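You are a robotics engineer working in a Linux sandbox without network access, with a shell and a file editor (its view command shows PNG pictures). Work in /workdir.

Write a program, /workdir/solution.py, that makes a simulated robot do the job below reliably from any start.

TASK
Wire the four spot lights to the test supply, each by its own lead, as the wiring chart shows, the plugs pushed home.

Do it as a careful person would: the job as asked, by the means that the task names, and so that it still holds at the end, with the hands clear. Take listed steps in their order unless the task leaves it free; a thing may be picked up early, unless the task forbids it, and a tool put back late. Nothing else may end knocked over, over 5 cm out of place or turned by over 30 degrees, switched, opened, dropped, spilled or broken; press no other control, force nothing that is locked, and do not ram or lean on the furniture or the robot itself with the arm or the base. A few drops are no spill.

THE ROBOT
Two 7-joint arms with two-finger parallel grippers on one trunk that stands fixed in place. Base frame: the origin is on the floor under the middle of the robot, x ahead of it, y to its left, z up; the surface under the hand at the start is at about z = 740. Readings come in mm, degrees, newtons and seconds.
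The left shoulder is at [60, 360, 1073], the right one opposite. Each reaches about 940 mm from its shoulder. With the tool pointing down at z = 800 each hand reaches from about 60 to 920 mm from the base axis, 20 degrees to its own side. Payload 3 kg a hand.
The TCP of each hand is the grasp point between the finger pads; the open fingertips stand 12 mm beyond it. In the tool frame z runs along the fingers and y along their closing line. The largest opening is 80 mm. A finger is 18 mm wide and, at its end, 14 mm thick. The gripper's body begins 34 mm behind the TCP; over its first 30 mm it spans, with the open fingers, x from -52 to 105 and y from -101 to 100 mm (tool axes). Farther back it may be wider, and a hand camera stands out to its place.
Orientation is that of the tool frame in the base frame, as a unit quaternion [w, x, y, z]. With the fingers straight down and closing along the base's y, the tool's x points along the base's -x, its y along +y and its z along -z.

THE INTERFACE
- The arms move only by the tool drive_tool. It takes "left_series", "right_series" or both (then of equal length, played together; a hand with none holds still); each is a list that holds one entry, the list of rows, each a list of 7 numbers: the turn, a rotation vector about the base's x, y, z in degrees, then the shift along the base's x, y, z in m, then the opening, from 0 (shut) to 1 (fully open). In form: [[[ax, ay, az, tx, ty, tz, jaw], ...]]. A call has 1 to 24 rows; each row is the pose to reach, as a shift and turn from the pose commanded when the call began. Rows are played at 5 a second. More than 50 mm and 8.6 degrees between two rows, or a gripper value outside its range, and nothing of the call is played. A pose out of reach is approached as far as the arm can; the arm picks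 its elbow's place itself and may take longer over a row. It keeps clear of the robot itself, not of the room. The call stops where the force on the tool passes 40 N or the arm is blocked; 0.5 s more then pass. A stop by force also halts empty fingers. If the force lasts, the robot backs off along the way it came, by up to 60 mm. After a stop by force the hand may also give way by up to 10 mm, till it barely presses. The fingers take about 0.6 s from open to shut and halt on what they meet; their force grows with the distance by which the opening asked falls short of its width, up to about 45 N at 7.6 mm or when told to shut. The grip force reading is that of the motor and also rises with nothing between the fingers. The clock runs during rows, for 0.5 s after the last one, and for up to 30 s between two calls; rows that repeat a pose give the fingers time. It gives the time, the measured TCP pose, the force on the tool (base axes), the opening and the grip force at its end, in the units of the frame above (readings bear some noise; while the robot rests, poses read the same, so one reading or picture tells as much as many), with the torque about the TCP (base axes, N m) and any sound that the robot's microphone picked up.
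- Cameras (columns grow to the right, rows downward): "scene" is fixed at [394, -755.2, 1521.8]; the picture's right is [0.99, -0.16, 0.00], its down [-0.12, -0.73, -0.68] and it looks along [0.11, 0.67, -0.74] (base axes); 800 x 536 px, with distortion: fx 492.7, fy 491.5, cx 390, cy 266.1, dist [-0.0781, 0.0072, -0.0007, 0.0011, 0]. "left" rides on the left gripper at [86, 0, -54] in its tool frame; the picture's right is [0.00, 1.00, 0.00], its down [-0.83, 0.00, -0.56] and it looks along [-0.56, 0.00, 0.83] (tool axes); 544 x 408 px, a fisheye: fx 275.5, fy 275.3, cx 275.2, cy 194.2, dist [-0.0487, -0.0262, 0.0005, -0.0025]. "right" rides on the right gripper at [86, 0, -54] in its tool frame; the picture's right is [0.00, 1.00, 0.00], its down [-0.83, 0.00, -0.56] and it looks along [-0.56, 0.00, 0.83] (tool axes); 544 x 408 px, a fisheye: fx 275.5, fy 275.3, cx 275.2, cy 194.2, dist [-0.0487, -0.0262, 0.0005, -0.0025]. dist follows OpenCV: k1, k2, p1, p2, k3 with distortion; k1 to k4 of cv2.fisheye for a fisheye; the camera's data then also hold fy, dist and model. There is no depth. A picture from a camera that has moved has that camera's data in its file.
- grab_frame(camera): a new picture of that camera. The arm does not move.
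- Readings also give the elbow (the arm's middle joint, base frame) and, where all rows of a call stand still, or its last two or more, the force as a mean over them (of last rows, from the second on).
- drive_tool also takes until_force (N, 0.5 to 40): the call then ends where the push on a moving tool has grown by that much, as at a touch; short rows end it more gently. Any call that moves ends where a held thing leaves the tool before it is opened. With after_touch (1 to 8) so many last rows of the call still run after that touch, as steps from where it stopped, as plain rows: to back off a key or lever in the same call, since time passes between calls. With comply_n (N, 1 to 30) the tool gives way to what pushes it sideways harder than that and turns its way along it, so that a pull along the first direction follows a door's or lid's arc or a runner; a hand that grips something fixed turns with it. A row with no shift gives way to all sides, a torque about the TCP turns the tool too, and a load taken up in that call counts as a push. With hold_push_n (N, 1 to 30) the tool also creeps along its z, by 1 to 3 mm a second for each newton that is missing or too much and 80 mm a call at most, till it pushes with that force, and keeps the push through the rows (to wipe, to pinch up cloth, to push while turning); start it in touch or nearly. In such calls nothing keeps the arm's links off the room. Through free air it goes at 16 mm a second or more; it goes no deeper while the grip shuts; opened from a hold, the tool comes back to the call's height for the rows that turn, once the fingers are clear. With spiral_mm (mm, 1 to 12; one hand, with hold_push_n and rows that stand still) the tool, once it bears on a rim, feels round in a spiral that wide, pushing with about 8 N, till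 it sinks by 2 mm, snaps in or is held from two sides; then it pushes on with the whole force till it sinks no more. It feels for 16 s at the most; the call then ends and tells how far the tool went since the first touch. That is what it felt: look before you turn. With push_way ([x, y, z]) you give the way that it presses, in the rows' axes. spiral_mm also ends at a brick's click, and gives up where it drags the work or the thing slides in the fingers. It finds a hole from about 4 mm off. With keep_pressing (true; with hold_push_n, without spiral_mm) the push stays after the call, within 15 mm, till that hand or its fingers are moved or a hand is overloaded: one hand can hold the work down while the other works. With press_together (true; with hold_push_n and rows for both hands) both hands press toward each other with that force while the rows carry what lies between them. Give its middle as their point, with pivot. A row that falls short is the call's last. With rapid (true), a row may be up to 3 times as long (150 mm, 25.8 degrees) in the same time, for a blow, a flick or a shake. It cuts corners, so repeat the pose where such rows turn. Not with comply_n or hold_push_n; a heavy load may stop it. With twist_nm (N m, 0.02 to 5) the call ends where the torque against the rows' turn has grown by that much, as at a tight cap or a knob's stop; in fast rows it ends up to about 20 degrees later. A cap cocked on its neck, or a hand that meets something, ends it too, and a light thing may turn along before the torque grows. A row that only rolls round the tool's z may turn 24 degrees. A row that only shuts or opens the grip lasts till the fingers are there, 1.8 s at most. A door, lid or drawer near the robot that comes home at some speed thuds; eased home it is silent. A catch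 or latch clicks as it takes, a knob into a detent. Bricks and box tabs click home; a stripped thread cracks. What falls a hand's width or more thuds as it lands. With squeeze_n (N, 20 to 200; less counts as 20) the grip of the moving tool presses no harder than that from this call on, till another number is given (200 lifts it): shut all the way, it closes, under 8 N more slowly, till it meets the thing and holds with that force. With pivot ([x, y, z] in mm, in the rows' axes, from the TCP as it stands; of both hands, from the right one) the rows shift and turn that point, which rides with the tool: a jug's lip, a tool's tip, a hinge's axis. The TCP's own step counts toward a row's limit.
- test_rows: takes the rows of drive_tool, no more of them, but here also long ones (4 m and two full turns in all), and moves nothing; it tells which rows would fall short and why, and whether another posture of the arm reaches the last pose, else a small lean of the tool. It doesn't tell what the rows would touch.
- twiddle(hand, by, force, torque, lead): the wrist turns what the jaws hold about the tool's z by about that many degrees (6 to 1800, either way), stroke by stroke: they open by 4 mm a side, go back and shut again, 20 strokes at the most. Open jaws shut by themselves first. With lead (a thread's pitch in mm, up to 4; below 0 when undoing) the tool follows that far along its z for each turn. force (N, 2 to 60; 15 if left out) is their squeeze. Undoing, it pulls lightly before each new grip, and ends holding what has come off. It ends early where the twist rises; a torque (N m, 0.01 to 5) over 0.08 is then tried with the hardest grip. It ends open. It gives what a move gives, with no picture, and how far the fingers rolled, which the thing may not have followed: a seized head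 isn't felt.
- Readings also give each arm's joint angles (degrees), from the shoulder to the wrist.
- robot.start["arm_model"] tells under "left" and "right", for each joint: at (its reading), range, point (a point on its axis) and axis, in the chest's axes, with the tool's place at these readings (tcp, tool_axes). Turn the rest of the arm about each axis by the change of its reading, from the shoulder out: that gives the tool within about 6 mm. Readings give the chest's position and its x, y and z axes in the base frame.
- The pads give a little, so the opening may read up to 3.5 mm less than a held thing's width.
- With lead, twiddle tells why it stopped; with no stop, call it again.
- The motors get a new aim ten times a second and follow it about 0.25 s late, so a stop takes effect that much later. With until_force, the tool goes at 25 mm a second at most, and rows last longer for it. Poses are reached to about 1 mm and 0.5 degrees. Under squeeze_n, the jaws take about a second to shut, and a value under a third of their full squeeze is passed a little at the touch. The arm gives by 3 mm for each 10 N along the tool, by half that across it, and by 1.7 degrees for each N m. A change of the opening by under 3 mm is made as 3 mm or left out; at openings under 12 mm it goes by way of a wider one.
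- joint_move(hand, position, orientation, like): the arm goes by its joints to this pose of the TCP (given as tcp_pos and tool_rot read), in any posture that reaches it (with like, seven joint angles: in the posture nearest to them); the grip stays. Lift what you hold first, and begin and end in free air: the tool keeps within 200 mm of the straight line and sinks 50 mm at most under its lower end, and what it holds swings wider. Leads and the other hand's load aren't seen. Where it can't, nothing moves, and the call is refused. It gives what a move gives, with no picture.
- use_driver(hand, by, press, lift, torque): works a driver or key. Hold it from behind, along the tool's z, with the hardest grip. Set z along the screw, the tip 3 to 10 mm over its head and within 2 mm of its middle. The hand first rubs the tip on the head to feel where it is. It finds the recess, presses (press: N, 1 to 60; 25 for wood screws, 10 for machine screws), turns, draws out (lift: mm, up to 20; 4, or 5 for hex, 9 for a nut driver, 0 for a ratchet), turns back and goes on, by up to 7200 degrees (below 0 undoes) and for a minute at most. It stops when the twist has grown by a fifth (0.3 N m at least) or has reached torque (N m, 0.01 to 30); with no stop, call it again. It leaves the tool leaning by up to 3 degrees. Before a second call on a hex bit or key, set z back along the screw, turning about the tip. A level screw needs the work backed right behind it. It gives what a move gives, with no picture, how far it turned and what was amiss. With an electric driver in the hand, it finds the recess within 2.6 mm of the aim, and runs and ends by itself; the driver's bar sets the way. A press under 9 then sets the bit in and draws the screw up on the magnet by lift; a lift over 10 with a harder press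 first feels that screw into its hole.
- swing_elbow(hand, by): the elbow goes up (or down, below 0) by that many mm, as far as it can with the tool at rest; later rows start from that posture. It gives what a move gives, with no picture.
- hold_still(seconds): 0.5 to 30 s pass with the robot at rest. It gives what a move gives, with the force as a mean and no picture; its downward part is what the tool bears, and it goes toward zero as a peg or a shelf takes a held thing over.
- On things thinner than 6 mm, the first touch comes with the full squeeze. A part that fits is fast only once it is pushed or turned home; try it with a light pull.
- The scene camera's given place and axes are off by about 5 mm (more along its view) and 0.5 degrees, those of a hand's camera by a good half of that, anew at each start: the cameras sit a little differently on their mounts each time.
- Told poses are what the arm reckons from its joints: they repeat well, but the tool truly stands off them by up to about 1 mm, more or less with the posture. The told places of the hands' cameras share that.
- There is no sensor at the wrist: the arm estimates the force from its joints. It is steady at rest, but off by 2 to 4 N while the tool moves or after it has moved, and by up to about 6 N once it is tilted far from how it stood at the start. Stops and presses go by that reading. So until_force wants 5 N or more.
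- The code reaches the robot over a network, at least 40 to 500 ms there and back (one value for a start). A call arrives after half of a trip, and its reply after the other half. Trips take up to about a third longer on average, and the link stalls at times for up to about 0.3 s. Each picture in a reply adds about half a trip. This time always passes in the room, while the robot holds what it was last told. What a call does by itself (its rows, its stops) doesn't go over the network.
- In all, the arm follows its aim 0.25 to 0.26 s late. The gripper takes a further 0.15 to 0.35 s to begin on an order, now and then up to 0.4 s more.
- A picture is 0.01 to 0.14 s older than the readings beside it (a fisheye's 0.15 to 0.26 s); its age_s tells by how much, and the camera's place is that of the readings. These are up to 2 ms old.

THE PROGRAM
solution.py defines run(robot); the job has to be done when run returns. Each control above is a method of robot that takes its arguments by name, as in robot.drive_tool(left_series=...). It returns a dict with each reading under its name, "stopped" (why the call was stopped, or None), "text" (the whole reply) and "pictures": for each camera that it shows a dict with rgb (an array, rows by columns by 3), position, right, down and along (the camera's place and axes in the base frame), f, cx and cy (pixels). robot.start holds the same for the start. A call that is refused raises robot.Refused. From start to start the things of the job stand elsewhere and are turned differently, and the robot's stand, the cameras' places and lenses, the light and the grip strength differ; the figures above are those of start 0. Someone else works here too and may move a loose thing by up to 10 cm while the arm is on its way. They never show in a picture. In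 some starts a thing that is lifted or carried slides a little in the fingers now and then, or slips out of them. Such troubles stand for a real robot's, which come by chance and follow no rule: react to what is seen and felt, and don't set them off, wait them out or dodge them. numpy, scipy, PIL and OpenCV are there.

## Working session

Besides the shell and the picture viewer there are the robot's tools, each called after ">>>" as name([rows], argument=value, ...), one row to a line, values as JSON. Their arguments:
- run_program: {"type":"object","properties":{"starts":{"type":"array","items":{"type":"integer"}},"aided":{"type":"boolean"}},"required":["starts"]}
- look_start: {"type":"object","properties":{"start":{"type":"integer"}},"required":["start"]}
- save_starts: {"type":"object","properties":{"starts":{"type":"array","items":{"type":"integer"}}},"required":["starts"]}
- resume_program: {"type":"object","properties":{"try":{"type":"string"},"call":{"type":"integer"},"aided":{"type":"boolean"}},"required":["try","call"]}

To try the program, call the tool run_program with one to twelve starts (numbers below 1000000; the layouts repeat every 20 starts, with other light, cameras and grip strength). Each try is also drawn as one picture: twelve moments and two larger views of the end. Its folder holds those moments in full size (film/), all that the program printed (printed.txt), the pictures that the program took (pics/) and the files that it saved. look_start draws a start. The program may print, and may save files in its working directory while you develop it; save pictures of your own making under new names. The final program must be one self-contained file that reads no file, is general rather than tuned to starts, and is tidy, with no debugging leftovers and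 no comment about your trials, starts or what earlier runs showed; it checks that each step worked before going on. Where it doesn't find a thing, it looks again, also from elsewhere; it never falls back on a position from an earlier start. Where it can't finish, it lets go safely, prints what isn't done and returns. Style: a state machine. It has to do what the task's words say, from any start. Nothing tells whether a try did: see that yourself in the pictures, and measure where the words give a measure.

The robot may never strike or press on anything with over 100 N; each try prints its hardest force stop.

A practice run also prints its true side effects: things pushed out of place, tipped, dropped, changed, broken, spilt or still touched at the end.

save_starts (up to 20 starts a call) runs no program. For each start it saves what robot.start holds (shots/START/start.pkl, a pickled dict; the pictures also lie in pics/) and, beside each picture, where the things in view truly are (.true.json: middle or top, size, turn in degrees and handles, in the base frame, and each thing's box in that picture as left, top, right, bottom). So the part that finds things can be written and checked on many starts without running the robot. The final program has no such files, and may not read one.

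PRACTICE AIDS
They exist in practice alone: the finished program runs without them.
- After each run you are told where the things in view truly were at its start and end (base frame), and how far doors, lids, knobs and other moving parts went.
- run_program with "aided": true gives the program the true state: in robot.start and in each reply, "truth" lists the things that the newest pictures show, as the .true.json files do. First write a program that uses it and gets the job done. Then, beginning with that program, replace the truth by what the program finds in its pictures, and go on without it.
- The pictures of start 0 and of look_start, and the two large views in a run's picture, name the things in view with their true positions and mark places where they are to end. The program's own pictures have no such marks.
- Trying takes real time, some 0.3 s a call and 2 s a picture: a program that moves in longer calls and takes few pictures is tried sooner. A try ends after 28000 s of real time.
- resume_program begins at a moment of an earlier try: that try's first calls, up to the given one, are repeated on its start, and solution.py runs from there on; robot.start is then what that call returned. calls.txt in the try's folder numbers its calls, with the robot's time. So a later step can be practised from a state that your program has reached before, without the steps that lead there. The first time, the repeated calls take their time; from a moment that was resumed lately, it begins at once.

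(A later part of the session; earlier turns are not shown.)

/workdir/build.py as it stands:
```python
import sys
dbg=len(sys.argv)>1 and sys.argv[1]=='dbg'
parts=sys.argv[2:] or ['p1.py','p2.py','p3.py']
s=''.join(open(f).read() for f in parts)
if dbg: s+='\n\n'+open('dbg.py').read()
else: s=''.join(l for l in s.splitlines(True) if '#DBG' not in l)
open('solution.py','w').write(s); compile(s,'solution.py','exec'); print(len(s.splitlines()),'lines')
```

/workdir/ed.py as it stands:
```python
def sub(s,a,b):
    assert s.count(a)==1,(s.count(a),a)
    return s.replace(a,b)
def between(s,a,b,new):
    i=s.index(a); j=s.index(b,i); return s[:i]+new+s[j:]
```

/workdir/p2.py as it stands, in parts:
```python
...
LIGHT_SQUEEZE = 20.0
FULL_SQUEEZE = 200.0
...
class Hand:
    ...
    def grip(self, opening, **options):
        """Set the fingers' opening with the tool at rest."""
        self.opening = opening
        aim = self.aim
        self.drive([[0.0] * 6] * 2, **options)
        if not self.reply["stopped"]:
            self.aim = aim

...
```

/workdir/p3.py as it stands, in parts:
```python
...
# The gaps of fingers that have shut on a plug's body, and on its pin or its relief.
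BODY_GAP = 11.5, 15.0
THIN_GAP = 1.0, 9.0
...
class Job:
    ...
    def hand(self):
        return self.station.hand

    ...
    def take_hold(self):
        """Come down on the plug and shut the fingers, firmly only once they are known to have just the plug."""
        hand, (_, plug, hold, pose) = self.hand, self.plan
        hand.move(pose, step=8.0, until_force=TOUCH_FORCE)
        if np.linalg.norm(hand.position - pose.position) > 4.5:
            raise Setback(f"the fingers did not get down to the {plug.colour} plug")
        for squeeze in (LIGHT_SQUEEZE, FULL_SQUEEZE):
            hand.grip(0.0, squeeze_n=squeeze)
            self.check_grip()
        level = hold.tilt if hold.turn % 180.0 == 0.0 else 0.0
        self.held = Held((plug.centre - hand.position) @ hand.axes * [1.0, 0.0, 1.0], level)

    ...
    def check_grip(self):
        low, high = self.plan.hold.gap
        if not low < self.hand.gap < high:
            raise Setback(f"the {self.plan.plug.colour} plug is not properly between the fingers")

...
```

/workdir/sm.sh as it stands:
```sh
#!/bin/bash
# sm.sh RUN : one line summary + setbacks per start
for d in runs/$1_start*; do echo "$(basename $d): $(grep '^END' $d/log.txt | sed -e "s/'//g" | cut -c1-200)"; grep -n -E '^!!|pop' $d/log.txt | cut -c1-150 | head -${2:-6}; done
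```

>>> run_program(starts=[125,124,145,144])

```text
start 125: the program ran to its end; ended at 556 s after 284 calls; force stops 0; side effects: none; picture: runs/018_start125/film.png
truly, at the start (base frame, mm): red lead middle [500.0, -171.0, 743.0]; red plug middle [558.0, 63.0, 747.0], turned -5.0 degrees; red plug middle [443.0, -405.0, 747.0], turned -4.0 degrees; blue lead middle [490.0, -2.0, 743.0]; blue plug middle [500.0, 227.0, 747.0], turned 15.0 degrees; blue plug middle [479.0, -230.0, 747.0], turned 16.0 degrees; yellow lead middle [339.0, -39.0, 743.0]; yellow plug middle [339.0, 202.0, 747.0], turned 36.0 degrees; yellow plug middle [339.0, -280.0, 747.0], turned 12.0 degrees; green lead middle [387.0, 44.0, 743.0]; green plug middle [338.0, 267.0, 747.0], turned 85.0 degrees; green plug middle [411.0, -185.0, 747.0], turned 42.0 degrees; green stick lamp middle [544.0, 411.0, 803.0], turned -170.0 degrees; red stick lamp middle [480.0, 411.0, 803.0], turned -130.0 degrees; green stick lamp middle [416.0, 411.0, 803.0], turned 30.0 degrees; wiring chart middle [763.0, -44.0, 908.0], turned -91.0 degrees
truly, at the end (base frame, mm): red lead middle [513.0, -6.0, 773.0]; red plug middle [560.0, 209.0, 780.0], turned 91.0 degrees; blue lead middle [454.0, 50.0, 756.0]; blue plug middle [561.0, 160.0, 780.0], turned 38.0 degrees; blue plug middle [561.0, -65.0, 780.0], turned 126.0 degrees; yellow lead middle [498.0, -93.0, 771.0]; yellow plug middle [561.0, 110.0, 780.0], turned 13.0 degrees; yellow plug middle [561.0, -310.0, 779.0], turned 147.0 degrees; green lead middle [481.0, -24.0, 766.0]; green plug middle [561.0, 60.0, 780.0], turned -117.0 degrees; green plug middle [561.0, -147.0, 780.0], turned 90.0 degrees; green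 stick lamp middle [416.0, 411.0, 803.0], turned 30.0 degrees; red stick lamp middle [416.0, 475.0, 803.0], turned 150.0 degrees; red stick lamp middle [480.0, 411.0, 803.0], turned -130.0 degrees; red stick lamp middle [480.0, 475.0, 803.0], turned -90.0 degrees; green stick lamp middle [416.0, 539.0, 803.0], turned -50.0 degrees
All four lamps are wired as the chart shows.

start 124: the program ran to its end; ended at 483 s after 255 calls; force stops 0; side effects: none; picture: runs/018_start124/film.png
truly, at the start (base frame, mm): red lead middle [444.0, -206.0, 743.0]; red plug middle [417.0, 34.0, 747.0], turned 16.0 degrees; red plug middle [471.0, -445.0, 747.0], turned 16.0 degrees; blue lead middle [535.0, -85.0, 744.0]; blue plug middle [540.0, 141.0, 747.0], turned 0.0 degrees; blue plug middle [531.0, -309.0, 747.0], turned -87.0 degrees; yellow lead middle [389.0, -71.0, 743.0]; yellow plug middle [386.0, 170.0, 747.0], turned 8.0 degrees; yellow plug middle [391.0, -311.0, 747.0], turned 10.0 degrees; green lead middle [523.0, -217.0, 744.0]; green plug middle [528.0, 6.0, 747.0], turned -87.0 degrees; green plug middle [526.0, -441.0, 747.0], turned 8.0 degrees; wiring chart middle [805.0, -52.0, 908.0], turned -97.0 degrees; green stick lamp middle [544.0, 361.0, 803.0], turned -170.0 degrees; bowl guard middle [520.0, -620.0, 759.0], turned -90.0 degrees; red stick lamp middle [480.0, 361.0, 803.0], turned -130.0 degrees
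truly, at the end (base frame, mm): red lead middle [504.0, -56.0, 769.0]; red plug middle [560.0, 159.0, 780.0], turned -75.0 degrees; red plug middle [561.0, -278.0, 780.0], turned 95.0 degrees; blue lead middle [479.0, -25.0, 762.0]; blue plug middle [560.0, 110.0, 780.0], turned 2.0 degrees; blue plug middle [561.0, -115.0, 780.0], turned -134.0 degrees; yellow lead middle [501.0, -146.0, 774.0]; yellow plug middle [561.0, 59.0, 780.0], turned -88.0 degrees; yellow plug middle [561.0, -361.0, 780.0], turned -40.0 degrees; green lead middle [494.0, -126.0, 755.0]; green plug middle [561.0, 10.0, 780.0], turned 13.0 degrees; green plug middle [561.0, -197.0, 780.0], turned -163.0 degrees; red stick lamp middle [480.0, 361.0, 803.0], turned -130.0 degrees; red stick lamp middle [544.0, 425.0, 803.0], turned -10.0 degrees; green stick lamp middle [544.0, 361.0, 803.0], turned -170.0 degrees; guard nut middle [355.0, -605.0, 746.0], turned -90.0 degrees
All four lamps are wired as the chart shows.

start 145: the program ran to its end; ended at 528 s after 283 calls; force stops 0; side effects: none; picture: runs/018_start145/film.png
truly, at the start (base frame, mm): red lead middle [500.0, -172.0, 743.0]; red plug middle [558.0, 62.0, 747.0], turned -5.0 degrees; red plug middle [443.0, -405.0, 747.0], turned -4.0 degrees; blue lead middle [490.0, -2.0, 743.0]; blue plug middle [500.0, 226.0, 747.0], turned 15.0 degrees; blue plug middle [479.0, -231.0, 747.0], turned 16.0 degrees; yellow lead middle [339.0, -39.0, 743.0]; yellow plug middle [339.0, 202.0, 747.0], turned 36.0 degrees; yellow plug middle [339.0, -280.0, 747.0], turned 12.0 degrees; green lead middle [387.0, 44.0, 743.0]; green plug middle [338.0, 267.0, 747.0], turned 85.0 degrees; green plug middle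 [411.0, -185.0, 747.0], turned 41.0 degrees; green stick lamp middle [544.0, 411.0, 803.0], turned -170.0 degrees; red stick lamp middle [480.0, 411.0, 803.0], turned -130.0 degrees; red stick lamp middle [544.0, 475.0, 803.0], turned -10.0 degrees; red stick lamp middle [480.0, 475.0, 803.0], turned -90.0 degrees
truly, at the end (base frame, mm): red lead middle [513.0, -6.0, 774.0]; red plug middle [560.0, 209.0, 780.0], turned 91.0 degrees; red plug middle [561.0, -229.0, 780.0], turned 145.0 degrees; blue lead middle [454.0, 52.0, 756.0]; blue plug middle [561.0, 160.0, 780.0], turned 39.0 degrees; blue plug middle [561.0, -65.0, 780.0], turned -157.0 degrees; yellow lead middle [499.0, -97.0, 771.0]; yellow plug middle [561.0, 109.0, 780.0], turned 63.0 degrees; yellow plug middle [561.0, -311.0, 780.0], turned -21.0 degrees; green lead middle [449.0, -43.0, 757.0]; green plug middle [561.0, 60.0, 780.0], turned 11.0 degrees; green plug middle [561.0, -147.0, 780.0], turned -164.0 degrees; green stick lamp middle [416.0, 411.0, 803.0], turned 30.0 degrees; red stick lamp middle [416.0, 475.0, 803.0], turned 150.0 degrees; red stick lamp middle [480.0, 411.0, 803.0], turned -130.0 degrees; red stick lamp middle [480.0, 475.0, 803.0], turned -90.0 degrees
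All four lamps are wired as the chart shows.

start 144: the program ran to its end; ended at 501 s after 255 calls; force stops 0; side effects: none; picture: runs/018_start144/film.png
truly, at the start (base frame, mm): red lead middle [444.0, -206.0, 743.0]; red plug middle [417.0, 34.0, 747.0], turned 16.0 degrees; red plug middle [471.0, -445.0, 747.0], turned 16.0 degrees; blue lead middle [535.0, -85.0, 744.0]; blue plug middle [540.0, 140.0, 747.0], turned 0.0 degrees; blue plug middle [530.0, -309.0, 747.0], turned -87.0 degrees; yellow lead middle [389.0, -71.0, 743.0]; yellow plug middle [386.0, 170.0, 747.0], turned 8.0 degrees; yellow plug middle [391.0, -312.0, 747.0], turned 10.0 degrees; green lead middle [523.0, -217.0, 744.0]; green plug middle [528.0, 5.0, 747.0], turned -87.0 degrees; green plug middle [526.0, -442.0, 747.0], turned 8.0 degrees; wiring chart middle [805.0, -52.0, 908.0], turned -97.0 degrees; green stick lamp middle [544.0, 361.0, 803.0], turned -170.0 degrees; red stick lamp middle [480.0, 361.0, 803.0], turned -130.0 degrees; red stick lamp middle [544.0, 425.0, 803.0], turned -10.0 degrees
truly, at the end (base frame, mm): red lead middle [508.0, -57.0, 768.0]; red plug middle [560.0, 158.0, 780.0], turned 44.0 degrees; red plug middle [561.0, -279.0, 780.0], turned 161.0 degrees; blue lead middle [487.0, -24.0, 760.0]; blue plug middle [560.0, 110.0, 779.0], turned 15.0 degrees; blue plug middle [561.0, -115.0, 780.0], turned 136.0 degrees; yellow lead middle [502.0, -146.0, 766.0]; yellow plug middle [561.0, 59.0, 780.0], turned 89.0 degrees; yellow plug middle [560.0, -360.0, 780.0], turned 159.0 degrees; green lead middle [500.0, -136.0, 764.0]; green plug middle [561.0, 10.0, 780.0], turned 68.0 degrees; green plug middle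 [561.0, -197.0, 780.0], turned 147.0 degrees; red stick lamp middle [416.0, 425.0, 803.0], turned 150.0 degrees; green stick lamp middle [416.0, 361.0, 803.0], turned 30.0 degrees; green stick lamp middle [416.0, 489.0, 803.0], turned -50.0 degrees; red stick lamp middle [480.0, 425.0, 803.0], turned -90.0 degrees
All four lamps are wired as the chart shows.
```

```bash
cd /workdir && ./sm.sh 018; grep -n squeeze runs/018_start125/log.txt | sed -e 's/ j \[[^]]*\]//' | cut -c1-150 | head -40
```

```text
018_start124: END t 483.0 setbacks 0 {blue: 2, green: 2, red: 1, yellow: 1} {blue: 2, green: 2, red: 1, yellow: 1} []
018_start125: END t 556.2 setbacks 0 {red: 4, blue: 2, yellow: 1, green: 1} {red: 2, blue: 2, green: 1, yellow: 1} []
018_start144: END t 500.8 setbacks 0 {blue: 2, green: 2, red: 2, yellow: 1} {blue: 2, green: 2, red: 1, yellow: 1} []
018_start145: END t 527.8 setbacks 0 {red: 4, blue: 2, yellow: 1, green: 1} {red: 2, blue: 2, green: 1, yellow: 1} []
75:  .l t92 [549.0, 63.8, 761.4] h-7.4 t30.0 F [-1, 0, 5] g 27.0 N18 e239 {'squeeze_n': 20.0}  
76:  .l t94 [549.0, 63.8, 761.4] h-7.3 t30.1 F [-1, 0, 5] g 26.9 N28 e239 {'squeeze_n': 200.0}  
97:  .l t118 [493.8, 227.1, 762.2] h-1.0 t20.2 F [1, 2, 2] g 27.0 N19 e303 {'squeeze_n': 20.0}  
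98:  .l t119 [493.8, 227.1, 762.2] h-1.0 t20.2 F [1, 1, 3] g 27.0 N27 e303 {'squeeze_n': 200.0}  
118:  .l t140 [447.2, 209.4, 757.3] h96.7 t20.0 F [-1, -1, 1] g 13.4 N18 e226 {'squeeze_n': 20.0}  
119:  .l t142 [447.2, 209.4, 757.3] h96.7 t20.0 F [-1, -1, 1] g 13.4 N17 e226 {'squeeze_n': 200.0}  
148:  .l t173 [439.5, 71.8, 758.6] h100.6 t20.0 F [-2, 0, 3] g 13.6 N18 e213 {'squeeze_n': 20.0}  
149:  .l t174 [439.5, 71.8, 758.6] h100.6 t20.0 F [-2, 0, 3] g 13.6 N17 e213 {'squeeze_n': 200.0}  
182:  .l t209 [339.7, 197.7, 756.7] h89.4 t19.7 F [-2, -1, 1] g 13.6 N17 e280 {'squeeze_n': 20.0}  
183:  .l t210 [339.7, 197.7, 756.7] h89.4 t19.7 F [-2, -1, 1] g 13.6 N17 e280 {'squeeze_n': 200.0}  
221:  .l t252 [338.9, 263.1, 756.8] h100.6 t20.2 F [-1, -1, 2] g 13.6 N17 e287 {'squeeze_n': 20.0}  
222:  .l t253 [338.9, 263.1, 756.8] h100.6 t20.2 F [-1, 0, 2] g 13.6 N17 e287 {'squeeze_n': 200.0}  
259:  .l t291 [443.1, -43.6, 756.8] h114.5 t19.8 F [0, -1, 2] g 13.6 N19 e194 {'squeeze_n': 20.0}  
260:  .l t292 [443.1, -43.6, 756.8] h114.5 t19.8 F [0, -1, 2] g 13.6 N18 e194 {'squeeze_n': 200.0}  
288:  .r t327 [471.9, -199.5, 762.0] h-167.1 t19.9 F [0, -1, 2] g 27.0 N19 e233 {'squeeze_n': 20.0}  
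289:  .r t328 [471.9, -199.5, 762.0] h-167.1 t19.9 F [0, 0, 2] g 26.9 N27 e233 {'squeeze_n': 200.0}  
309:  .r t360 [316.7, -143.5, 757.5] h-98.4 t19.8 F [1, 1, 1] g 13.4 N18 e242 {'squeeze_n': 20.0}  
310:  .r t361 [316.7, -143.6, 757.5] h-98.4 t19.8 F [1, 1, 1] g 13.4 N17 e242 {'squeeze_n': 200.0}  
336:  .r t403 [439.7, -215.2, 762.0] h-189.4 t20.1 F [-1, 0, 1] g 27.0 N17 e242 {'squeeze_n': 20.0}  
337:  .r t404 [439.7, -215.2, 762.0] h-189.4 t20.1 F [-1, 0, 1] g 26.9 N27 e242 {'squeeze_n': 200.0}  
357:  .r t434 [328.5, -165.1, 760.4] h-110.3 t19.8 F [-2, -1, 0] g 13.4 N18 e230 {'squeeze_n': 20.0}  
358:  .r t434 [328.5, -165.1, 760.4] h-110.3 t19.8 F [-2, -1, 0] g 13.4 N17 e230 {'squeeze_n': 200.0}  
384:  .r t473 [416.0, -188.7, 756.5] h-89.9 t20.4 F [1, 0, -1] g 13.6 N17 e235 {'squeeze_n': 20.0}  
385:  .r t474 [416.0, -188.7, 756.5] h-89.9 t20.4 F [1, 0, -1] g 13.6 N17 e235 {'squeeze_n': 200.0}  
411:  .r t509 [339.2, -268.8, 756.8] h-99.2 t19.8 F [0, 0, 0] g 13.6 N17 e255 {'squeeze_n': 20.0}  
412:  .r t510 [339.2, -268.8, 756.8] h-99.2 t19.8 F [0, 0, 0] g 13.6 N18 e255 {'squeeze_n': 200.0}  
```

View /workdir/runs/018_start145/film.png

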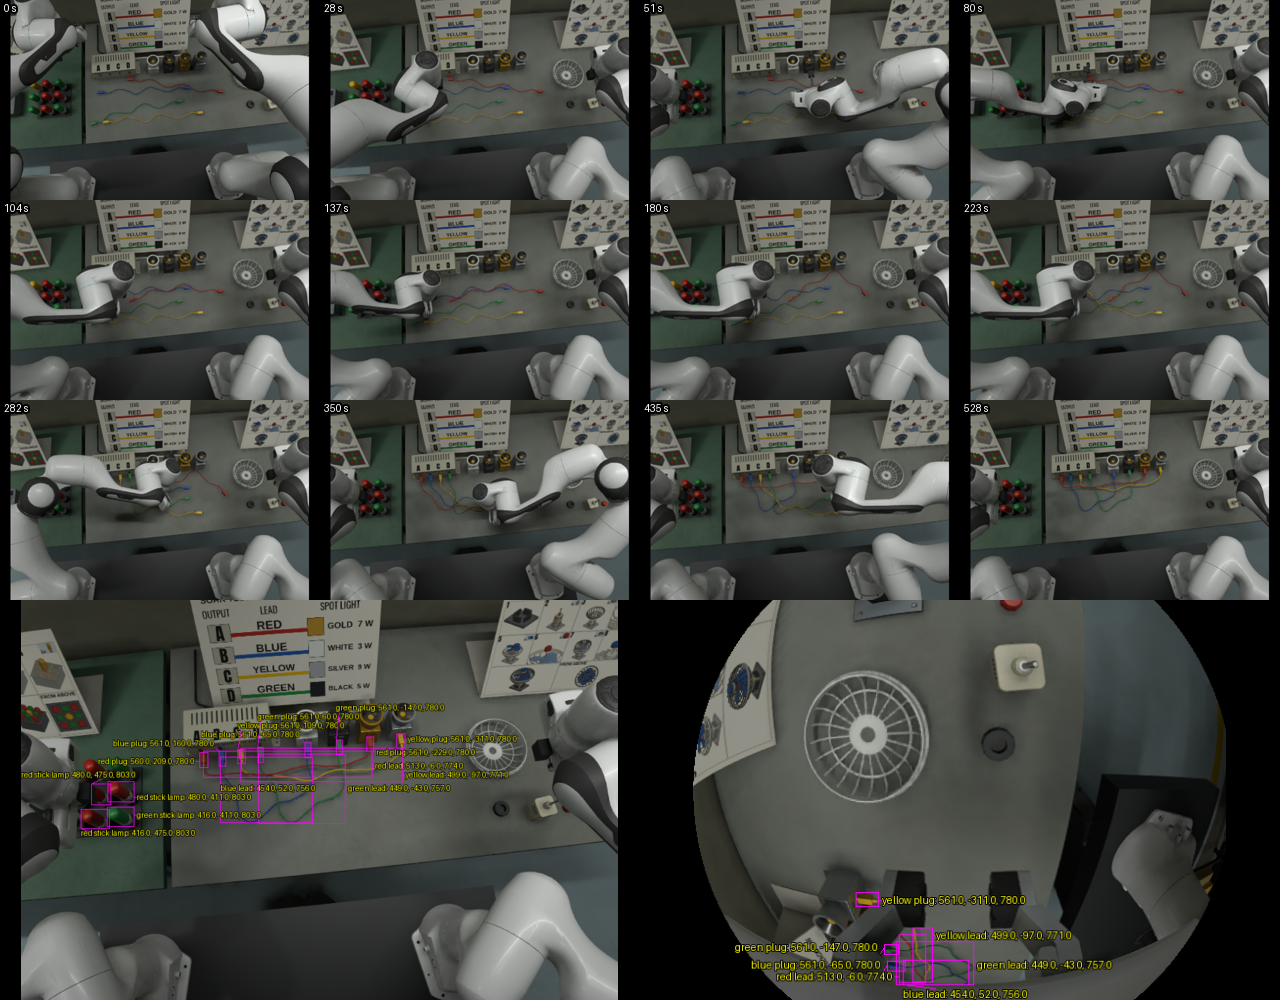

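```bash
cd /workdir && sed -n 116,136p runs/018_start125/log.txt | sed -e 's/ j \[[^]]*\]//' | cut -c1-170; echo; grep -A4 -m3 -n "== CARRY" runs/017_start130/log.txt | sed -e 's/ j \[[^]]*\]//' | cut -c1-170; grep -B2 -m3 -n "== CARRY" runs/017_start130/log.txt | sed -e 's/ j \[[^]]*\]//' | cut -c1-170
```

```text
== GRASP supply blue
  .l t139 [447.1, 209.3, 757.3] h96.7 t20.0 F [-1, 0, 1] g 25.0 N0 e226 {'until_force': 8.0}  
  .l t140 [447.2, 209.4, 757.3] h96.7 t20.0 F [-1, -1, 1] g 13.4 N18 e226 {'squeeze_n': 20.0}  
  .l t142 [447.2, 209.4, 757.3] h96.7 t20.0 F [-1, -1, 1] g 13.4 N17 e226 {'squeeze_n': 200.0}  
== CARRY supply blue
  .l t146 [495.9, 160.4, 812.0] h0.5 t19.6 F [-1, 1, 2] g 13.4 N18 e251   
  shot 24 left
held blue ahead -0.2 pitch 2.3 bleed -0.45 
  .l t148 [540.7, 161.0, 790.0] h0.4 t17.9 F [-1, 0, 2] g 13.4 N17 e246   
== INSERT supply blue
  .l t152 [562.9, 160.1, 790.5] h0.1 t17.0 F [-4, -2, 4] g 13.4 N18 e245 {'until_force': 22.0} TOUCH ['heard: snap']
short -6.5
== RELEASE supply blue
  .l t153 [562.7, 161.4, 790.8] h0.5 t17.7 F [-4, 2, 3] g 25.2 N0 e244   
  .l t155 [553.2, 162.5, 885.1] h1.0 t18.4 F [0, -1, 2] g 25.3 N0 e237   
== CHOOSE supply None
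  .l t158 [405.3, 134.8, 944.9] h90.3 t19.8 F [-3, -2, 1] g 25.3 N0 e169   
  .l t159 [405.0, 134.6, 944.8] h90.4 t20.0 F [-1, -1, 1] g 25.3 N0 e231 joint_move  
  shot 25 left
found [('yellow', [237.0, 68.0], 89, 0.14, ''), ('green', [238.0, 134.0], 99, 0.16, ''), ('red', [136.0, -71.0], 99, 0.28, '')]
  .l t161 [406.5, 24.8, 945.0] h90.4 t20.3 F [-1, 0, 3] g 25.3 N0 e204   

90:== CARRY supply red
91-  .l t105 [497.2, 109.0, 811.4] h0.2 t20.0 F [0, 1, -2] g 13.6 e231   
92-  shot 21 left
93-held red ahead 2.2 pitch -5.5 bleed -0.35 
94-  .l t107 [537.5, 109.4, 789.6] h-0.2 t25.7 F [1, 0, -2] g 13.6 e226   
--
115:== CARRY supply blue
116-  .l t128 [496.6, 59.0, 811.5] h0.0 t19.9 F [-1, 1, -2] g 13.6 e238   
117-  shot 24 left
118-held blue ahead 1.0 pitch -1.4 bleed -0.40 
119-  .l t130 [539.5, 59.6, 791.3] h-0.4 t21.2 F [-1, 0, -2] g 13.6 e231   
--
140:== CARRY supply yellow
141-  .l t152 [496.6, 9.8, 811.4] h0.2 t20.0 F [-1, 1, -2] g 13.6 e236   
142-  shot 27 left
143-held yellow ahead 0.0 pitch 0.1 bleed 0.05 
144-  .l t155 [539.1, 9.2, 791.3] h-0.3 t20.0 F [0, 1, -1] g 13.6 e226   
88-  .l t99 [430.0, 6.1, 757.3] h99.0 t19.7 F [0, 1, 0] g 24.8 e200 {'until_force': 8.0}  
89-  .l t101 [430.1, 6.2, 757.3] h99.0 t19.6 F [0, 1, 0] g 13.6 e200   
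90:== CARRY supply red
--
113-  .l t123 [449.9, 73.8, 756.8] h79.5 t20.1 F [0, 0, 0] g 25.2 e210 {'until_force': 8.0}  
114-  .l t124 [450.0, 73.6, 756.9] h79.5 t20.1 F [0, 0, 0] g 13.6 e210   
115:== CARRY supply blue
--
138-  .l t147 [360.6, 159.6, 757.1] h81.6 t19.8 F [-1, 0, 0] g 25.2 e238 {'until_force': 8.0}  
139-  .l t149 [360.7, 159.8, 756.8] h81.5 t19.9 F [0, 0, 0] g 13.6 e238   
140:== CARRY supply yellow
```

```bash
cd /workdir && ls runs/017_start130 | grep -v '^v' ; head -5 runs/017_start130/calls.txt | cut -c1-300; grep -rn "grip_force" runs/*/printed.txt runs/*/log.txt 2>/dev/null | head -5 | cut -c1-200; for d in runs/018*; do grep -h "squeeze_n': 200" $d/log.txt | grep -o "g [0-9.]* N[0-9]*" | tr '\n' ' '; echo; done
```

```text
calls.txt
film
film.png
log.txt
pics
printed.txt
solution.py
1 3.2 s drive_tool
2 8.5 s joint_move
3 10.1 s drive_tool
4 10.2 s grab_frame
5 11.7 s drive_tool
runs/002_start0/printed.txt:10:left_grip_force: 0.0
runs/002_start0/printed.txt:18:right_grip_force: 0.1
runs/002_start0/printed.txt:25:dict_keys(['stopped', 'text', 't', 'left_tcp_pos', 'left_tool_rot', 'left_force', 'left_wrist_torque', 'left_finger_gap', 'left_grip_force', 'left_joint angles', 'left_e
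g 26.9 N36 g 26.7 N34 g 13.1 N36 g 13.1 N36 g 13.3 N36 g 13.1 N36 g 26.7 N35 g 12.9 N35 g 26.7 N35 g 13.1 N36 g 13.1 N36 g 13.3 N36 
g 26.9 N28 g 27.0 N27 g 13.4 N17 g 13.6 N17 g 13.6 N17 g 13.6 N17 g 13.6 N18 g 26.9 N27 g 13.4 N17 g 26.9 N27 g 13.4 N17 g 13.6 N17 g 13.6 N18 
g 26.8 N26 g 26.8 N26 g 13.4 N28 g 13.4 N17 g 13.6 N16 g 13.6 N16 g 13.6 N17 g 26.8 N27 g 26.8 N26 g 13.6 N17 g 13.6 N17 g 13.6 N19 g 13.6 N17 
g 26.5 N39 g 26.9 N39 g 13.3 N40 g 13.3 N40 g 13.3 N40 g 12.9 N40 g 12.9 N40 g 26.9 N39 g 13.3 N40 g 26.9 N38 g 13.3 N40 g 13.3 N40 g 12.9 N40 
```

```bash
cd /workdir && for d in runs/018*; do grep -h "squeeze_n': 20.0" $d/log.txt | grep -o "g [0-9.]* N[0-9]*" | tr '\n' ' '; echo;  grep -h "^short" $d/log.txt | tr '\n' ' '; echo; done; grep -n -m2 -B6 -A3 '^!!' runs/017_start125/log.txt | sed -e 's/ j \[[^]]*\]//' | cut -c1-220
```

```text
g 27.0 N21 g 26.9 N21 g 13.4 N22 g 13.3 N21 g 13.4 N20 g 13.4 N21 g 27.0 N17 g 13.3 N21 g 26.9 N21 g 13.4 N22 g 13.4 N21 g 13.4 N22 
short 0.8 short 0.6 short 0.5 short 0.4 short -0.5 short 0.8 short 0.5 short 0.6 
g 27.0 N18 g 27.0 N19 g 13.4 N18 g 13.6 N18 g 13.6 N17 g 13.6 N17 g 13.6 N19 g 27.0 N19 g 13.4 N18 g 27.0 N17 g 13.4 N18 g 13.6 N17 g 13.6 N17 
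short -6.5 short -4.9 short -2.8 short -2.3 short -0.8 short -2.6 short -7.1 short -0.5 
g 27.2 N18 g 27.2 N16 g 13.6 N16 g 13.4 N17 g 13.6 N17 g 13.6 N16 g 13.6 N17 g 27.0 N16 g 27.0 N16 g 13.6 N16 g 13.6 N17 g 13.6 N19 g 13.6 N17 
short 1.1 short 0.1 short -6.0 short 0.4 short -8.3 short -8.2 short -2.7 short -1.5 
g 26.9 N18 g 27.2 N19 g 13.6 N18 g 13.6 N19 g 13.6 N17 g 13.3 N17 g 13.3 N17 g 26.9 N19 g 13.6 N18 g 27.2 N19 g 13.6 N18 g 13.3 N18 g 13.3 N18 
short -0.1 short -0.1 short 0.1 short 0.7 short -0.2 short 0.0 short -0.1 short -0.0 
135-hover [([440.1, 62.8, 747.0], 103, 0.17, [-0.4, 0.0, 0.0], '')]
136-plan red cost 5.6 0.0 20.0 [-0.0, 0.0, 14.0]
137-  .l t144 [442.4, 50.3, 783.3] h102.4 t20.1 F [-3, 0, 0] g 25.3 e209   
138-== GRASP supply red
139-  .l t145 [440.8, 59.5, 760.7] h102.4 t19.7 F [-1, -2, 2] g 25.3 e212 {'until_force': 8.0}  
140-  .l t146 [447.6, 54.5, 799.1] h102.5 t19.0 F [-3, 2, 7] g 11.2 e208  stopped in row 1 (left hand): the force on the tool passed its limit at 116 N (the readings are from after the 
141:!! SETBACK in GRASP the red plug is not properly between the fingers
142-== RECOVER supply red
143-  .l t149 [448.8, 51.9, 814.0] h102.5 t18.8 F [0, 0, 1] g 25.2 e207   
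144-  .l t150 [451.0, 42.7, 885.0] h102.5 t18.7 F [0, 0, 1] g 25.2 e204   
--
151-found [('yellow', [238.0, 70.0], 90, 0.15, ''), ('green', [240.0, 135.0], 99, 0.15, ''), ('green', [165.0, -322.0], -83, 0.2, ''), ('red', [117.0, -55.0], 86, 0.32, '')]
152-  .l t157 [404.1, 244.6, 944.7] h90.4 t19.9 F [-2, -1, 2] g 25.2 e249   
153-  shot 30 left
154-found [('red', [64.0, 313.0], 34, 0.04, ''), ('yellow', [238.0, 70.0], 90, 0.15, ''), ('green', [240.0, 135.0], 99, 0.15, ''), ('green', [165.0, -322.0], -83, 0.2, ''), ('red', [117.0, -55.0], 86, 0.32, '')]
155-== APPROACH supply red
156-  .l t161 [495.1, 436.9, 832.1] h33.8 t20.2 F [-1, 0, 3] g 25.2 e301  stopped in row 11 (left hand): the force on the tool passed its limit at 40 N (the readings are from after the 
157:!! SETBACK in APPROACH the left hand did not get through
158-== RECOVER supply red
159-  .l t163 [485.8, 431.2, 884.9] h33.8 t20.2 F [1, 1, 2] g 25.2 e298   
160-== CHOOSE supply None
```

```bash
cd /workdir && python3 - <<'E'
from ed import *
s=open('p3.py').read()
s=sub(s,"""        for squeeze in (LIGHT_SQUEEZE, FULL_SQUEEZE):
            hand.grip(0.0, squeeze_n=squeeze)
            self.check_grip()
""","""        hand.grip(0.0, squeeze_n=LIGHT_SQUEEZE)
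        self.check_grip()
        hand.grip(hand.gap + 3.5, squeeze_n=FULL_SQUEEZE)
        hand.grip(0.0)
        self.check_grip()
""")
s=sub(s,"BODY_GAP = 11.5, 15.0","BODY_GAP = 11.5, 14.8")
open('p3.py','w').write(s)
E
python3 build.py dbg
```

```text
1217 lines
```

>>> run_program(starts=[144,140,141,142,143,146,148,151])

```text
start 144: the program ran to its end; ended at 609 s after 306 calls; force stops 0; side effects: none; picture: runs/019_start144/film.png
truly, at the start (base frame, mm): red lead middle [444.0, -206.0, 743.0]; red plug middle [417.0, 34.0, 747.0], turned 16.0 degrees; red plug middle [471.0, -445.0, 747.0], turned 16.0 degrees; blue lead middle [535.0, -85.0, 744.0]; blue plug middle [540.0, 140.0, 747.0], turned 0.0 degrees; blue plug middle [530.0, -309.0, 747.0], turned -87.0 degrees; yellow lead middle [389.0, -71.0, 743.0]; yellow plug middle [386.0, 170.0, 747.0], turned 8.0 degrees; yellow plug middle [391.0, -312.0, 747.0], turned 10.0 degrees; green lead middle [523.0, -217.0, 744.0]; green plug middle [528.0, 5.0, 747.0], turned -87.0 degrees; green plug middle [526.0, -442.0, 747.0], turned 8.0 degrees; wiring chart middle [805.0, -52.0, 908.0], turned -97.0 degrees; green stick lamp middle [544.0, 361.0, 803.0], turned -170.0 degrees; red stick lamp middle [480.0, 361.0, 803.0], turned -130.0 degrees; red stick lamp middle [544.0, 425.0, 803.0], turned -10.0 degrees
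truly, at the end (base frame, mm): red lead middle [512.0, -56.0, 775.0]; red plug middle [560.0, 159.0, 780.0], turned 87.0 degrees; red plug middle [561.0, -279.0, 780.0], turned 123.0 degrees; blue lead middle [462.0, -23.0, 757.0]; blue plug middle [561.0, 110.0, 780.0], turned 8.0 degrees; blue plug middle [561.0, -115.0, 780.0], turned 162.0 degrees; yellow lead middle [509.0, -147.0, 776.0]; yellow plug middle [561.0, 59.0, 780.0], turned 79.0 degrees; yellow plug middle [561.0, -361.0, 780.0], turned -174.0 degrees; green lead middle [494.0, -102.0, 759.0]; green plug middle [559.0, 9.0, 780.0], turned 79.0 degrees; green plug middle [561.0, -197.0, 780.0], turned 39.0 degrees; red stick lamp middle [416.0, 425.0, 803.0], turned 150.0 degrees; green stick lamp middle [416.0, 361.0, 803.0], turned 30.0 degrees; green stick lamp middle [416.0, 489.0, 803.0], turned -50.0 degrees; red stick lamp middle [480.0, 425.0, 803.0], turned -90.0 degrees
All four lamps are wired as the chart shows.

start 140: the program ran to its end; ended at 545 s after 251 calls; force stops 0; side effects: none; picture: runs/019_start140/film.png
truly, at the start (base frame, mm): red lead middle [446.0, -77.0, 743.0]; red plug middle [423.0, 163.0, 747.0], turned 31.0 degrees; red plug middle [438.0, -318.0, 747.0], turned -88.0 degrees; blue lead middle [586.0, -87.0, 743.0]; blue plug middle [596.0, 142.0, 747.0], turned 15.0 degrees; blue plug middle [577.0, -315.0, 747.0], turned 17.0 degrees; yellow lead middle [426.0, -217.0, 743.0]; yellow plug middle [443.0, 23.0, 747.0], turned 4.0 degrees; yellow plug middle [409.0, -457.0, 747.0], turned 6.0 degrees; green lead middle [515.0, -118.0, 743.0]; green plug middle [490.0, 110.0, 747.0], turned 23.0 degrees; green plug middle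 [541.0, -345.0, 747.0], turned 21.0 degrees; green stick lamp middle [516.0, 311.0, 803.0], turned 30.0 degrees; red stick lamp middle [580.0, 311.0, 803.0], turned -130.0 degrees; green stick lamp middle [644.0, 311.0, 803.0], turned -170.0 degrees; red stick lamp middle [516.0, 375.0, 803.0], turned 150.0 degrees
truly, at the end (base frame, mm): red lead middle [602.0, -106.0, 770.0]; red plug middle [660.0, 109.0, 780.0], turned 70.0 degrees; red plug middle [661.0, -328.0, 780.0], turned -98.0 degrees; blue lead middle [561.0, -69.0, 755.0]; blue plug middle [661.0, 60.0, 779.0], turned 19.0 degrees; blue plug middle [661.0, -165.0, 780.0], turned 42.0 degrees; yellow lead middle [599.0, -196.0, 771.0]; yellow plug middle [661.0, 10.0, 780.0], turned -59.0 degrees; yellow plug middle [661.0, -411.0, 780.0], turned -41.0 degrees; green lead middle [573.0, -149.0, 764.0]; green plug middle [661.0, -40.0, 780.0], turned -7.0 degrees; green plug middle [661.0, -247.0, 780.0], turned 179.0 degrees; green stick lamp middle [516.0, 439.0, 803.0], turned -50.0 degrees; red stick lamp middle [516.0, 375.0, 803.0], turned 150.0 degrees; green stick lamp middle [516.0, 311.0, 803.0], turned 30.0 degrees; green stick lamp middle [580.0, 439.0, 803.0], turned 110.0 degrees
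All four lamps are wired as the chart shows.

start 141: the program ran to its end; ended at 460 s after 226 calls; force stops 0; side effects: none; picture: runs/019_start141/film.png
truly, at the start (base frame, mm): red lead middle [432.0, -107.0, 743.0]; red plug middle [412.0, 133.0, 747.0], turned -115.0 degrees; red plug middle [479.0, -344.0, 747.0], turned 44.0 degrees; blue lead middle [492.0, 87.0, 743.0]; blue plug middle [456.0, 313.0, 747.0], turned 26.0 degrees; blue plug middle [527.0, -139.0, 747.0], turned 28.0 degrees; yellow lead middle [316.0, 67.0, 743.0]; yellow plug middle [320.0, 308.0, 747.0], turned 7.0 degrees; yellow plug middle [313.0, -173.0, 747.0], turned 8.0 degrees; green lead middle [426.0, 19.0, 743.0]; green plug middle [397.0, 246.0, 747.0], turned 25.0 degrees; green plug middle [456.0, -208.0, 747.0], turned 23.0 degrees; red stick lamp middle [480.0, 461.0, 803.0], turned -130.0 degrees; green stick lamp middle [544.0, 461.0, 803.0], turned -170.0 degrees; green stick lamp middle [416.0, 461.0, 803.0], turned 30.0 degrees; red stick lamp middle [480.0, 525.0, 803.0], turned -90.0 degrees
truly, at the end (base frame, mm): red lead middle [508.0, 45.0, 771.0]; red plug middle [560.0, 259.0, 780.0], turned 81.0 degrees; red plug middle [561.0, -178.0, 780.0], turned -122.0 degrees; blue lead middle [479.0, 93.0, 760.0]; blue plug middle [561.0, 210.0, 780.0], turned -20.0 degrees; blue plug middle [561.0, -15.0, 780.0], turned -138.0 degrees; yellow lead middle [500.0, -46.0, 773.0]; yellow plug middle [561.0, 160.0, 780.0], turned -75.0 degrees; yellow plug middle [561.0, -261.0, 780.0], turned -141.0 degrees; green lead middle [452.0, 3.0, 755.0]; green plug middle [561.0, 110.0, 780.0], turned 176.0 degrees; green plug middle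 [561.0, -97.0, 780.0], turned 164.0 degrees; green stick lamp middle [416.0, 461.0, 803.0], turned 30.0 degrees; red stick lamp middle [480.0, 461.0, 803.0], turned -130.0 degrees; red stick lamp middle [416.0, 525.0, 803.0], turned 150.0 degrees; red stick lamp middle [480.0, 525.0, 803.0], turned -90.0 degrees
All four lamps are wired as the chart shows.

start 142: the program ran to its end; ended at 473 s after 240 calls; force stops 0; side effects: none; picture: runs/019_start142/film.png
truly, at the start (base frame, mm): red lead middle [366.0, -45.0, 743.0]; red plug middle [369.0, 196.0, 747.0], turned 9.0 degrees; red plug middle [363.0, -285.0, 747.0], turned 9.0 degrees; blue lead middle [498.0, 31.0, 743.0]; blue plug middle [506.0, 259.0, 747.0], turned 15.0 degrees; blue plug middle [490.0, -198.0, 747.0], turned 17.0 degrees; yellow lead middle [309.0, 18.0, 743.0]; yellow plug middle [321.0, 258.0, 747.0], turned 5.0 degrees; yellow plug middle [297.0, -223.0, 747.0], turned 6.0 degrees; green lead middle [483.0, -125.0, 743.0]; green plug middle [536.0, 98.0, 747.0], turned 44.0 degrees; green plug middle [454.0, -352.0, 747.0], turned 21.0 degrees; green stick lamp middle [544.0, 411.0, 803.0], turned -170.0 degrees; red stick lamp middle [480.0, 411.0, 803.0], turned -130.0 degrees; wiring chart middle [810.0, -3.0, 908.0], turned -92.0 degrees; green stick lamp middle [416.0, 411.0, 803.0], turned 30.0 degrees
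truly, at the end (base frame, mm): red lead middle [508.0, -5.0, 776.0]; red plug middle [560.0, 209.0, 780.0], turned 41.0 degrees; blue lead middle [455.0, 41.0, 757.0]; blue plug middle [561.0, 160.0, 780.0], turned -14.0 degrees; blue plug middle [561.0, -65.0, 780.0], turned -22.0 degrees; yellow lead middle [500.0, -96.0, 773.0]; yellow plug middle [561.0, 110.0, 780.0], turned 71.0 degrees; yellow plug middle [561.0, -311.0, 780.0], turned 175.0 degrees; green lead middle [451.0, -48.0, 756.0]; green plug middle [561.0, 60.0, 780.0], turned -171.0 degrees; green plug middle [561.0, -147.0, 779.0], turned 173.0 degrees; green stick lamp middle [416.0, 411.0, 803.0], turned 30.0 degrees; red stick lamp middle [416.0, 475.0, 803.0], turned 150.0 degrees; red stick lamp middle [480.0, 411.0, 803.0], turned -130.0 degrees; red stick lamp middle [480.0, 475.0, 803.0], turned -90.0 degrees; green stick lamp middle [416.0, 539.0, 803.0], turned -50.0 degrees
All four lamps are wired as the chart shows.

start 143: the program ran to its end; ended at 489 s after 239 calls; force stops 0; side effects: none; picture: runs/019_start143/film.png
truly, at the start (base frame, mm): red lead middle [417.0, -209.0, 743.0]; red plug middle [465.0, 26.0, 747.0], turned -40.0 degrees; red plug middle [369.0, -445.0, 747.0], turned 2.0 degrees; blue lead middle [373.0, -24.0, 743.0]; blue plug middle [406.0, 202.0, 747.0], turned 16.0 degrees; blue plug middle [389.0, -255.0, 747.0], turned 15.0 degrees; yellow lead middle [301.0, -40.0, 743.0]; yellow plug middle [333.0, 198.0, 747.0], turned 0.0 degrees; yellow plug middle [268.0, -279.0, 747.0], turned 2.0 degrees; green lead middle [463.0, -88.0, 743.0]; green plug middle [400.0, 132.0, 747.0], turned 31.0 degrees; green plug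 middle [527.0, -308.0, 747.0], turned 33.0 degrees; green stick lamp middle [544.0, 361.0, 803.0], turned -170.0 degrees; red stick lamp middle [480.0, 361.0, 803.0], turned -130.0 degrees; red stick lamp middle [544.0, 425.0, 803.0], turned -10.0 degrees; wiring chart middle [829.0, -12.0, 908.0], turned -89.0 degrees
truly, at the end (base frame, mm): red lead middle [513.0, -56.0, 772.0]; red plug middle [560.0, 159.0, 780.0], turned -79.0 degrees; red plug middle [561.0, -279.0, 780.0], turned -87.0 degrees; blue lead middle [448.0, 18.0, 757.0]; blue plug middle [561.0, 110.0, 780.0], turned -3.0 degrees; blue plug middle [561.0, -115.0, 780.0], turned 169.0 degrees; yellow lead middle [501.0, -146.0, 772.0]; yellow plug middle [561.0, 60.0, 780.0], turned -70.0 degrees; yellow plug middle [561.0, -361.0, 780.0], turned -97.0 degrees; green lead middle [453.0, -99.0, 755.0]; green plug middle [561.0, 10.0, 780.0], turned 22.0 degrees; green plug middle [561.0, -197.0, 779.0], turned 171.0 degrees; red stick lamp middle [416.0, 425.0, 803.0], turned 150.0 degrees; green stick lamp middle [416.0, 361.0, 803.0], turned 30.0 degrees; green stick lamp middle [416.0, 489.0, 803.0], turned -50.0 degrees; red stick lamp middle [480.0, 425.0, 803.0], turned -90.0 degrees
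All four lamps are wired as the chart shows.

start 146: the program ran to its end; ended at 511 s after 242 calls; force stops 0; side effects: none; picture: runs/019_start146/film.png
truly, at the start (base frame, mm): red lead middle [451.0, -161.0, 743.0]; red plug middle [464.0, 80.0, 747.0], turned 6.0 degrees; red plug middle [438.0, -401.0, 747.0], turned 7.0 degrees; blue lead middle [495.0, 21.0, 743.0]; blue plug middle [511.0, 250.0, 747.0], turned 13.0 degrees; blue plug middle [479.0, -207.0, 747.0], turned 15.0 degrees; yellow lead middle [295.0, -17.0, 743.0]; yellow plug middle [317.0, 223.0, 747.0], turned 2.0 degrees; yellow plug middle [273.0, -257.0, 747.0], turned 4.0 degrees; green lead middle [402.0, -78.0, 743.0]; green plug middle [399.0, 151.0, 747.0], turned 18.0 degrees; green plug middle [405.0, -307.0, 747.0], turned 15.0 degrees; wiring chart middle [792.0, -114.0, 908.0], turned -88.0 degrees; green stick lamp middle [544.0, 411.0, 803.0], turned -170.0 degrees; red stick lamp middle [480.0, 411.0, 803.0], turned -130.0 degrees; green stick lamp middle [416.0, 411.0, 803.0], turned 30.0 degrees
truly, at the end (base frame, mm): red lead middle [515.0, -5.0, 768.0]; red plug middle [560.0, 209.0, 780.0], turned -62.0 degrees; blue lead middle [509.0, 28.0, 758.0]; blue plug middle [560.0, 160.0, 780.0], turned 63.0 degrees; blue plug middle [561.0, -65.0, 780.0], turned -178.0 degrees; yellow lead middle [499.0, -96.0, 773.0]; yellow plug middle [561.0, 110.0, 780.0], turned 87.0 degrees; yellow plug middle [561.0, -311.0, 780.0], turned -179.0 degrees; green lead middle [451.0, -49.0, 756.0]; green plug middle [561.0, 60.0, 780.0], turned -53.0 degrees; green plug middle [561.0, -147.0, 780.0], turned -157.0 degrees; green stick lamp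 middle [416.0, 411.0, 803.0], turned 30.0 degrees; red stick lamp middle [416.0, 475.0, 803.0], turned 150.0 degrees; red stick lamp middle [480.0, 411.0, 803.0], turned -130.0 degrees; red stick lamp middle [480.0, 475.0, 803.0], turned -90.0 degrees; green stick lamp middle [416.0, 539.0, 803.0], turned -50.0 degrees
All four lamps are wired as the chart shows.

start 148: the program ran to its end; ended at 610 s after 253 calls; force stops 0; side effects: none; picture: runs/019_start148/film.png
truly, at the start (base frame, mm): red lead middle [333.0, -133.0, 743.0]; red plug middle [282.0, 103.0, 747.0], turned 21.0 degrees; red plug middle [383.0, -368.0, 747.0], turned 22.0 degrees; blue lead middle [496.0, -200.0, 743.0]; blue plug middle [501.0, 29.0, 747.0], turned 16.0 degrees; blue plug middle [491.0, -429.0, 747.0], turned 18.0 degrees; yellow lead middle [396.0, -306.0, 743.0]; yellow plug middle [411.0, -65.0, 747.0], turned 12.0 degrees; yellow plug middle [378.0, -545.0, 747.0], turned 9.0 degrees; green lead middle [544.0, -257.0, 743.0]; green plug middle [558.0, -29.0, 747.0], turned 13.0 degrees; green plug middle [529.0, -485.0, 747.0], turned 11.0 degrees; green stick lamp middle [544.0, 261.0, 803.0], turned -170.0 degrees; wiring chart middle [823.0, -196.0, 908.0], turned -89.0 degrees; red stick lamp middle [480.0, 261.0, 803.0], turned -130.0 degrees; green stick lamp middle [416.0, 261.0, 803.0], turned 30.0 degrees
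truly, at the end (base frame, mm): red lead middle [510.0, -156.0, 776.0]; red plug middle [560.0, 59.0, 780.0], turned 87.0 degrees; red plug middle [561.0, -378.0, 780.0], turned 126.0 degrees; blue lead middle [480.0, -139.0, 759.0]; blue plug middle [560.0, 10.0, 780.0], turned 52.0 degrees; blue plug middle [561.0, -215.0, 780.0], turned -133.0 degrees; yellow lead middle [493.0, -242.0, 765.0]; yellow plug middle [561.0, -40.0, 780.0], turned 84.0 degrees; yellow plug middle [561.0, -461.0, 780.0], turned 103.0 degrees; green lead middle [489.0, -238.0, 761.0]; green plug middle [561.0, -90.0, 780.0], turned 44.0 degrees; green plug middle [561.0, -297.0, 779.0], turned -180.0 degrees; green stick lamp middle [416.0, 389.0, 803.0], turned -50.0 degrees; green stick lamp middle [480.0, 389.0, 803.0], turned 110.0 degrees; red stick lamp middle [416.0, 325.0, 803.0], turned 150.0 degrees; red stick lamp middle [480.0, 325.0, 803.0], turned -90.0 degrees
All four lamps are wired as the chart shows.

start 151: the program ran to its end; ended at 485 s after 256 calls; force stops 0; side effects: none; picture: runs/019_start151/film.png
truly, at the start (base frame, mm): red lead middle [390.0, -157.0, 743.0]; red plug middle [360.0, 82.0, 747.0], turned -82.0 degrees; red plug middle [418.0, -396.0, 747.0], turned 19.0 degrees; blue lead middle [520.0, -117.0, 744.0]; blue plug middle [545.0, 110.0, 747.0], turned 12.0 degrees; blue plug middle [499.0, -344.0, 747.0], turned 178.0 degrees; yellow lead middle [339.0, -81.0, 743.0]; yellow plug middle [378.0, 157.0, 747.0], turned 17.0 degrees; yellow plug middle [300.0, -319.0, 747.0], turned -99.0 degrees; green lead middle [513.0, -60.0, 744.0]; green plug middle [456.0, 160.0, 747.0], turned 5.0 degrees; green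 plug middle [562.0, -282.0, 747.0], turned 20.0 degrees; wiring chart middle [796.0, -152.0, 908.0], turned -93.0 degrees; green stick lamp middle [544.0, 361.0, 803.0], turned -170.0 degrees; red stick lamp middle [480.0, 361.0, 803.0], turned -130.0 degrees; green stick lamp middle [416.0, 361.0, 803.0], turned 30.0 degrees
truly, at the end (base frame, mm): red lead middle [505.0, -56.0, 773.0]; red plug middle [560.0, 159.0, 780.0], turned 87.0 degrees; red plug middle [561.0, -278.0, 780.0], turned 146.0 degrees; blue lead middle [453.0, -2.0, 755.0]; blue plug middle [561.0, 110.0, 780.0], turned 24.0 degrees; blue plug middle [561.0, -115.0, 780.0], turned -106.0 degrees; yellow lead middle [499.0, -147.0, 768.0]; yellow plug middle [560.0, 59.0, 780.0], turned 41.0 degrees; yellow plug middle [561.0, -361.0, 780.0], turned 164.0 degrees; green lead middle [478.0, -113.0, 764.0]; green plug middle [561.0, 10.0, 780.0], turned 130.0 degrees; green plug middle [561.0, -197.0, 780.0], turned -113.0 degrees; red stick lamp middle [416.0, 425.0, 803.0], turned 150.0 degrees; green stick lamp middle [416.0, 361.0, 803.0], turned 30.0 degrees; green stick lamp middle [416.0, 489.0, 803.0], turned -50.0 degrees; red stick lamp middle [480.0, 425.0, 803.0], turned -90.0 degrees
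All four lamps are wired as the chart shows.
```

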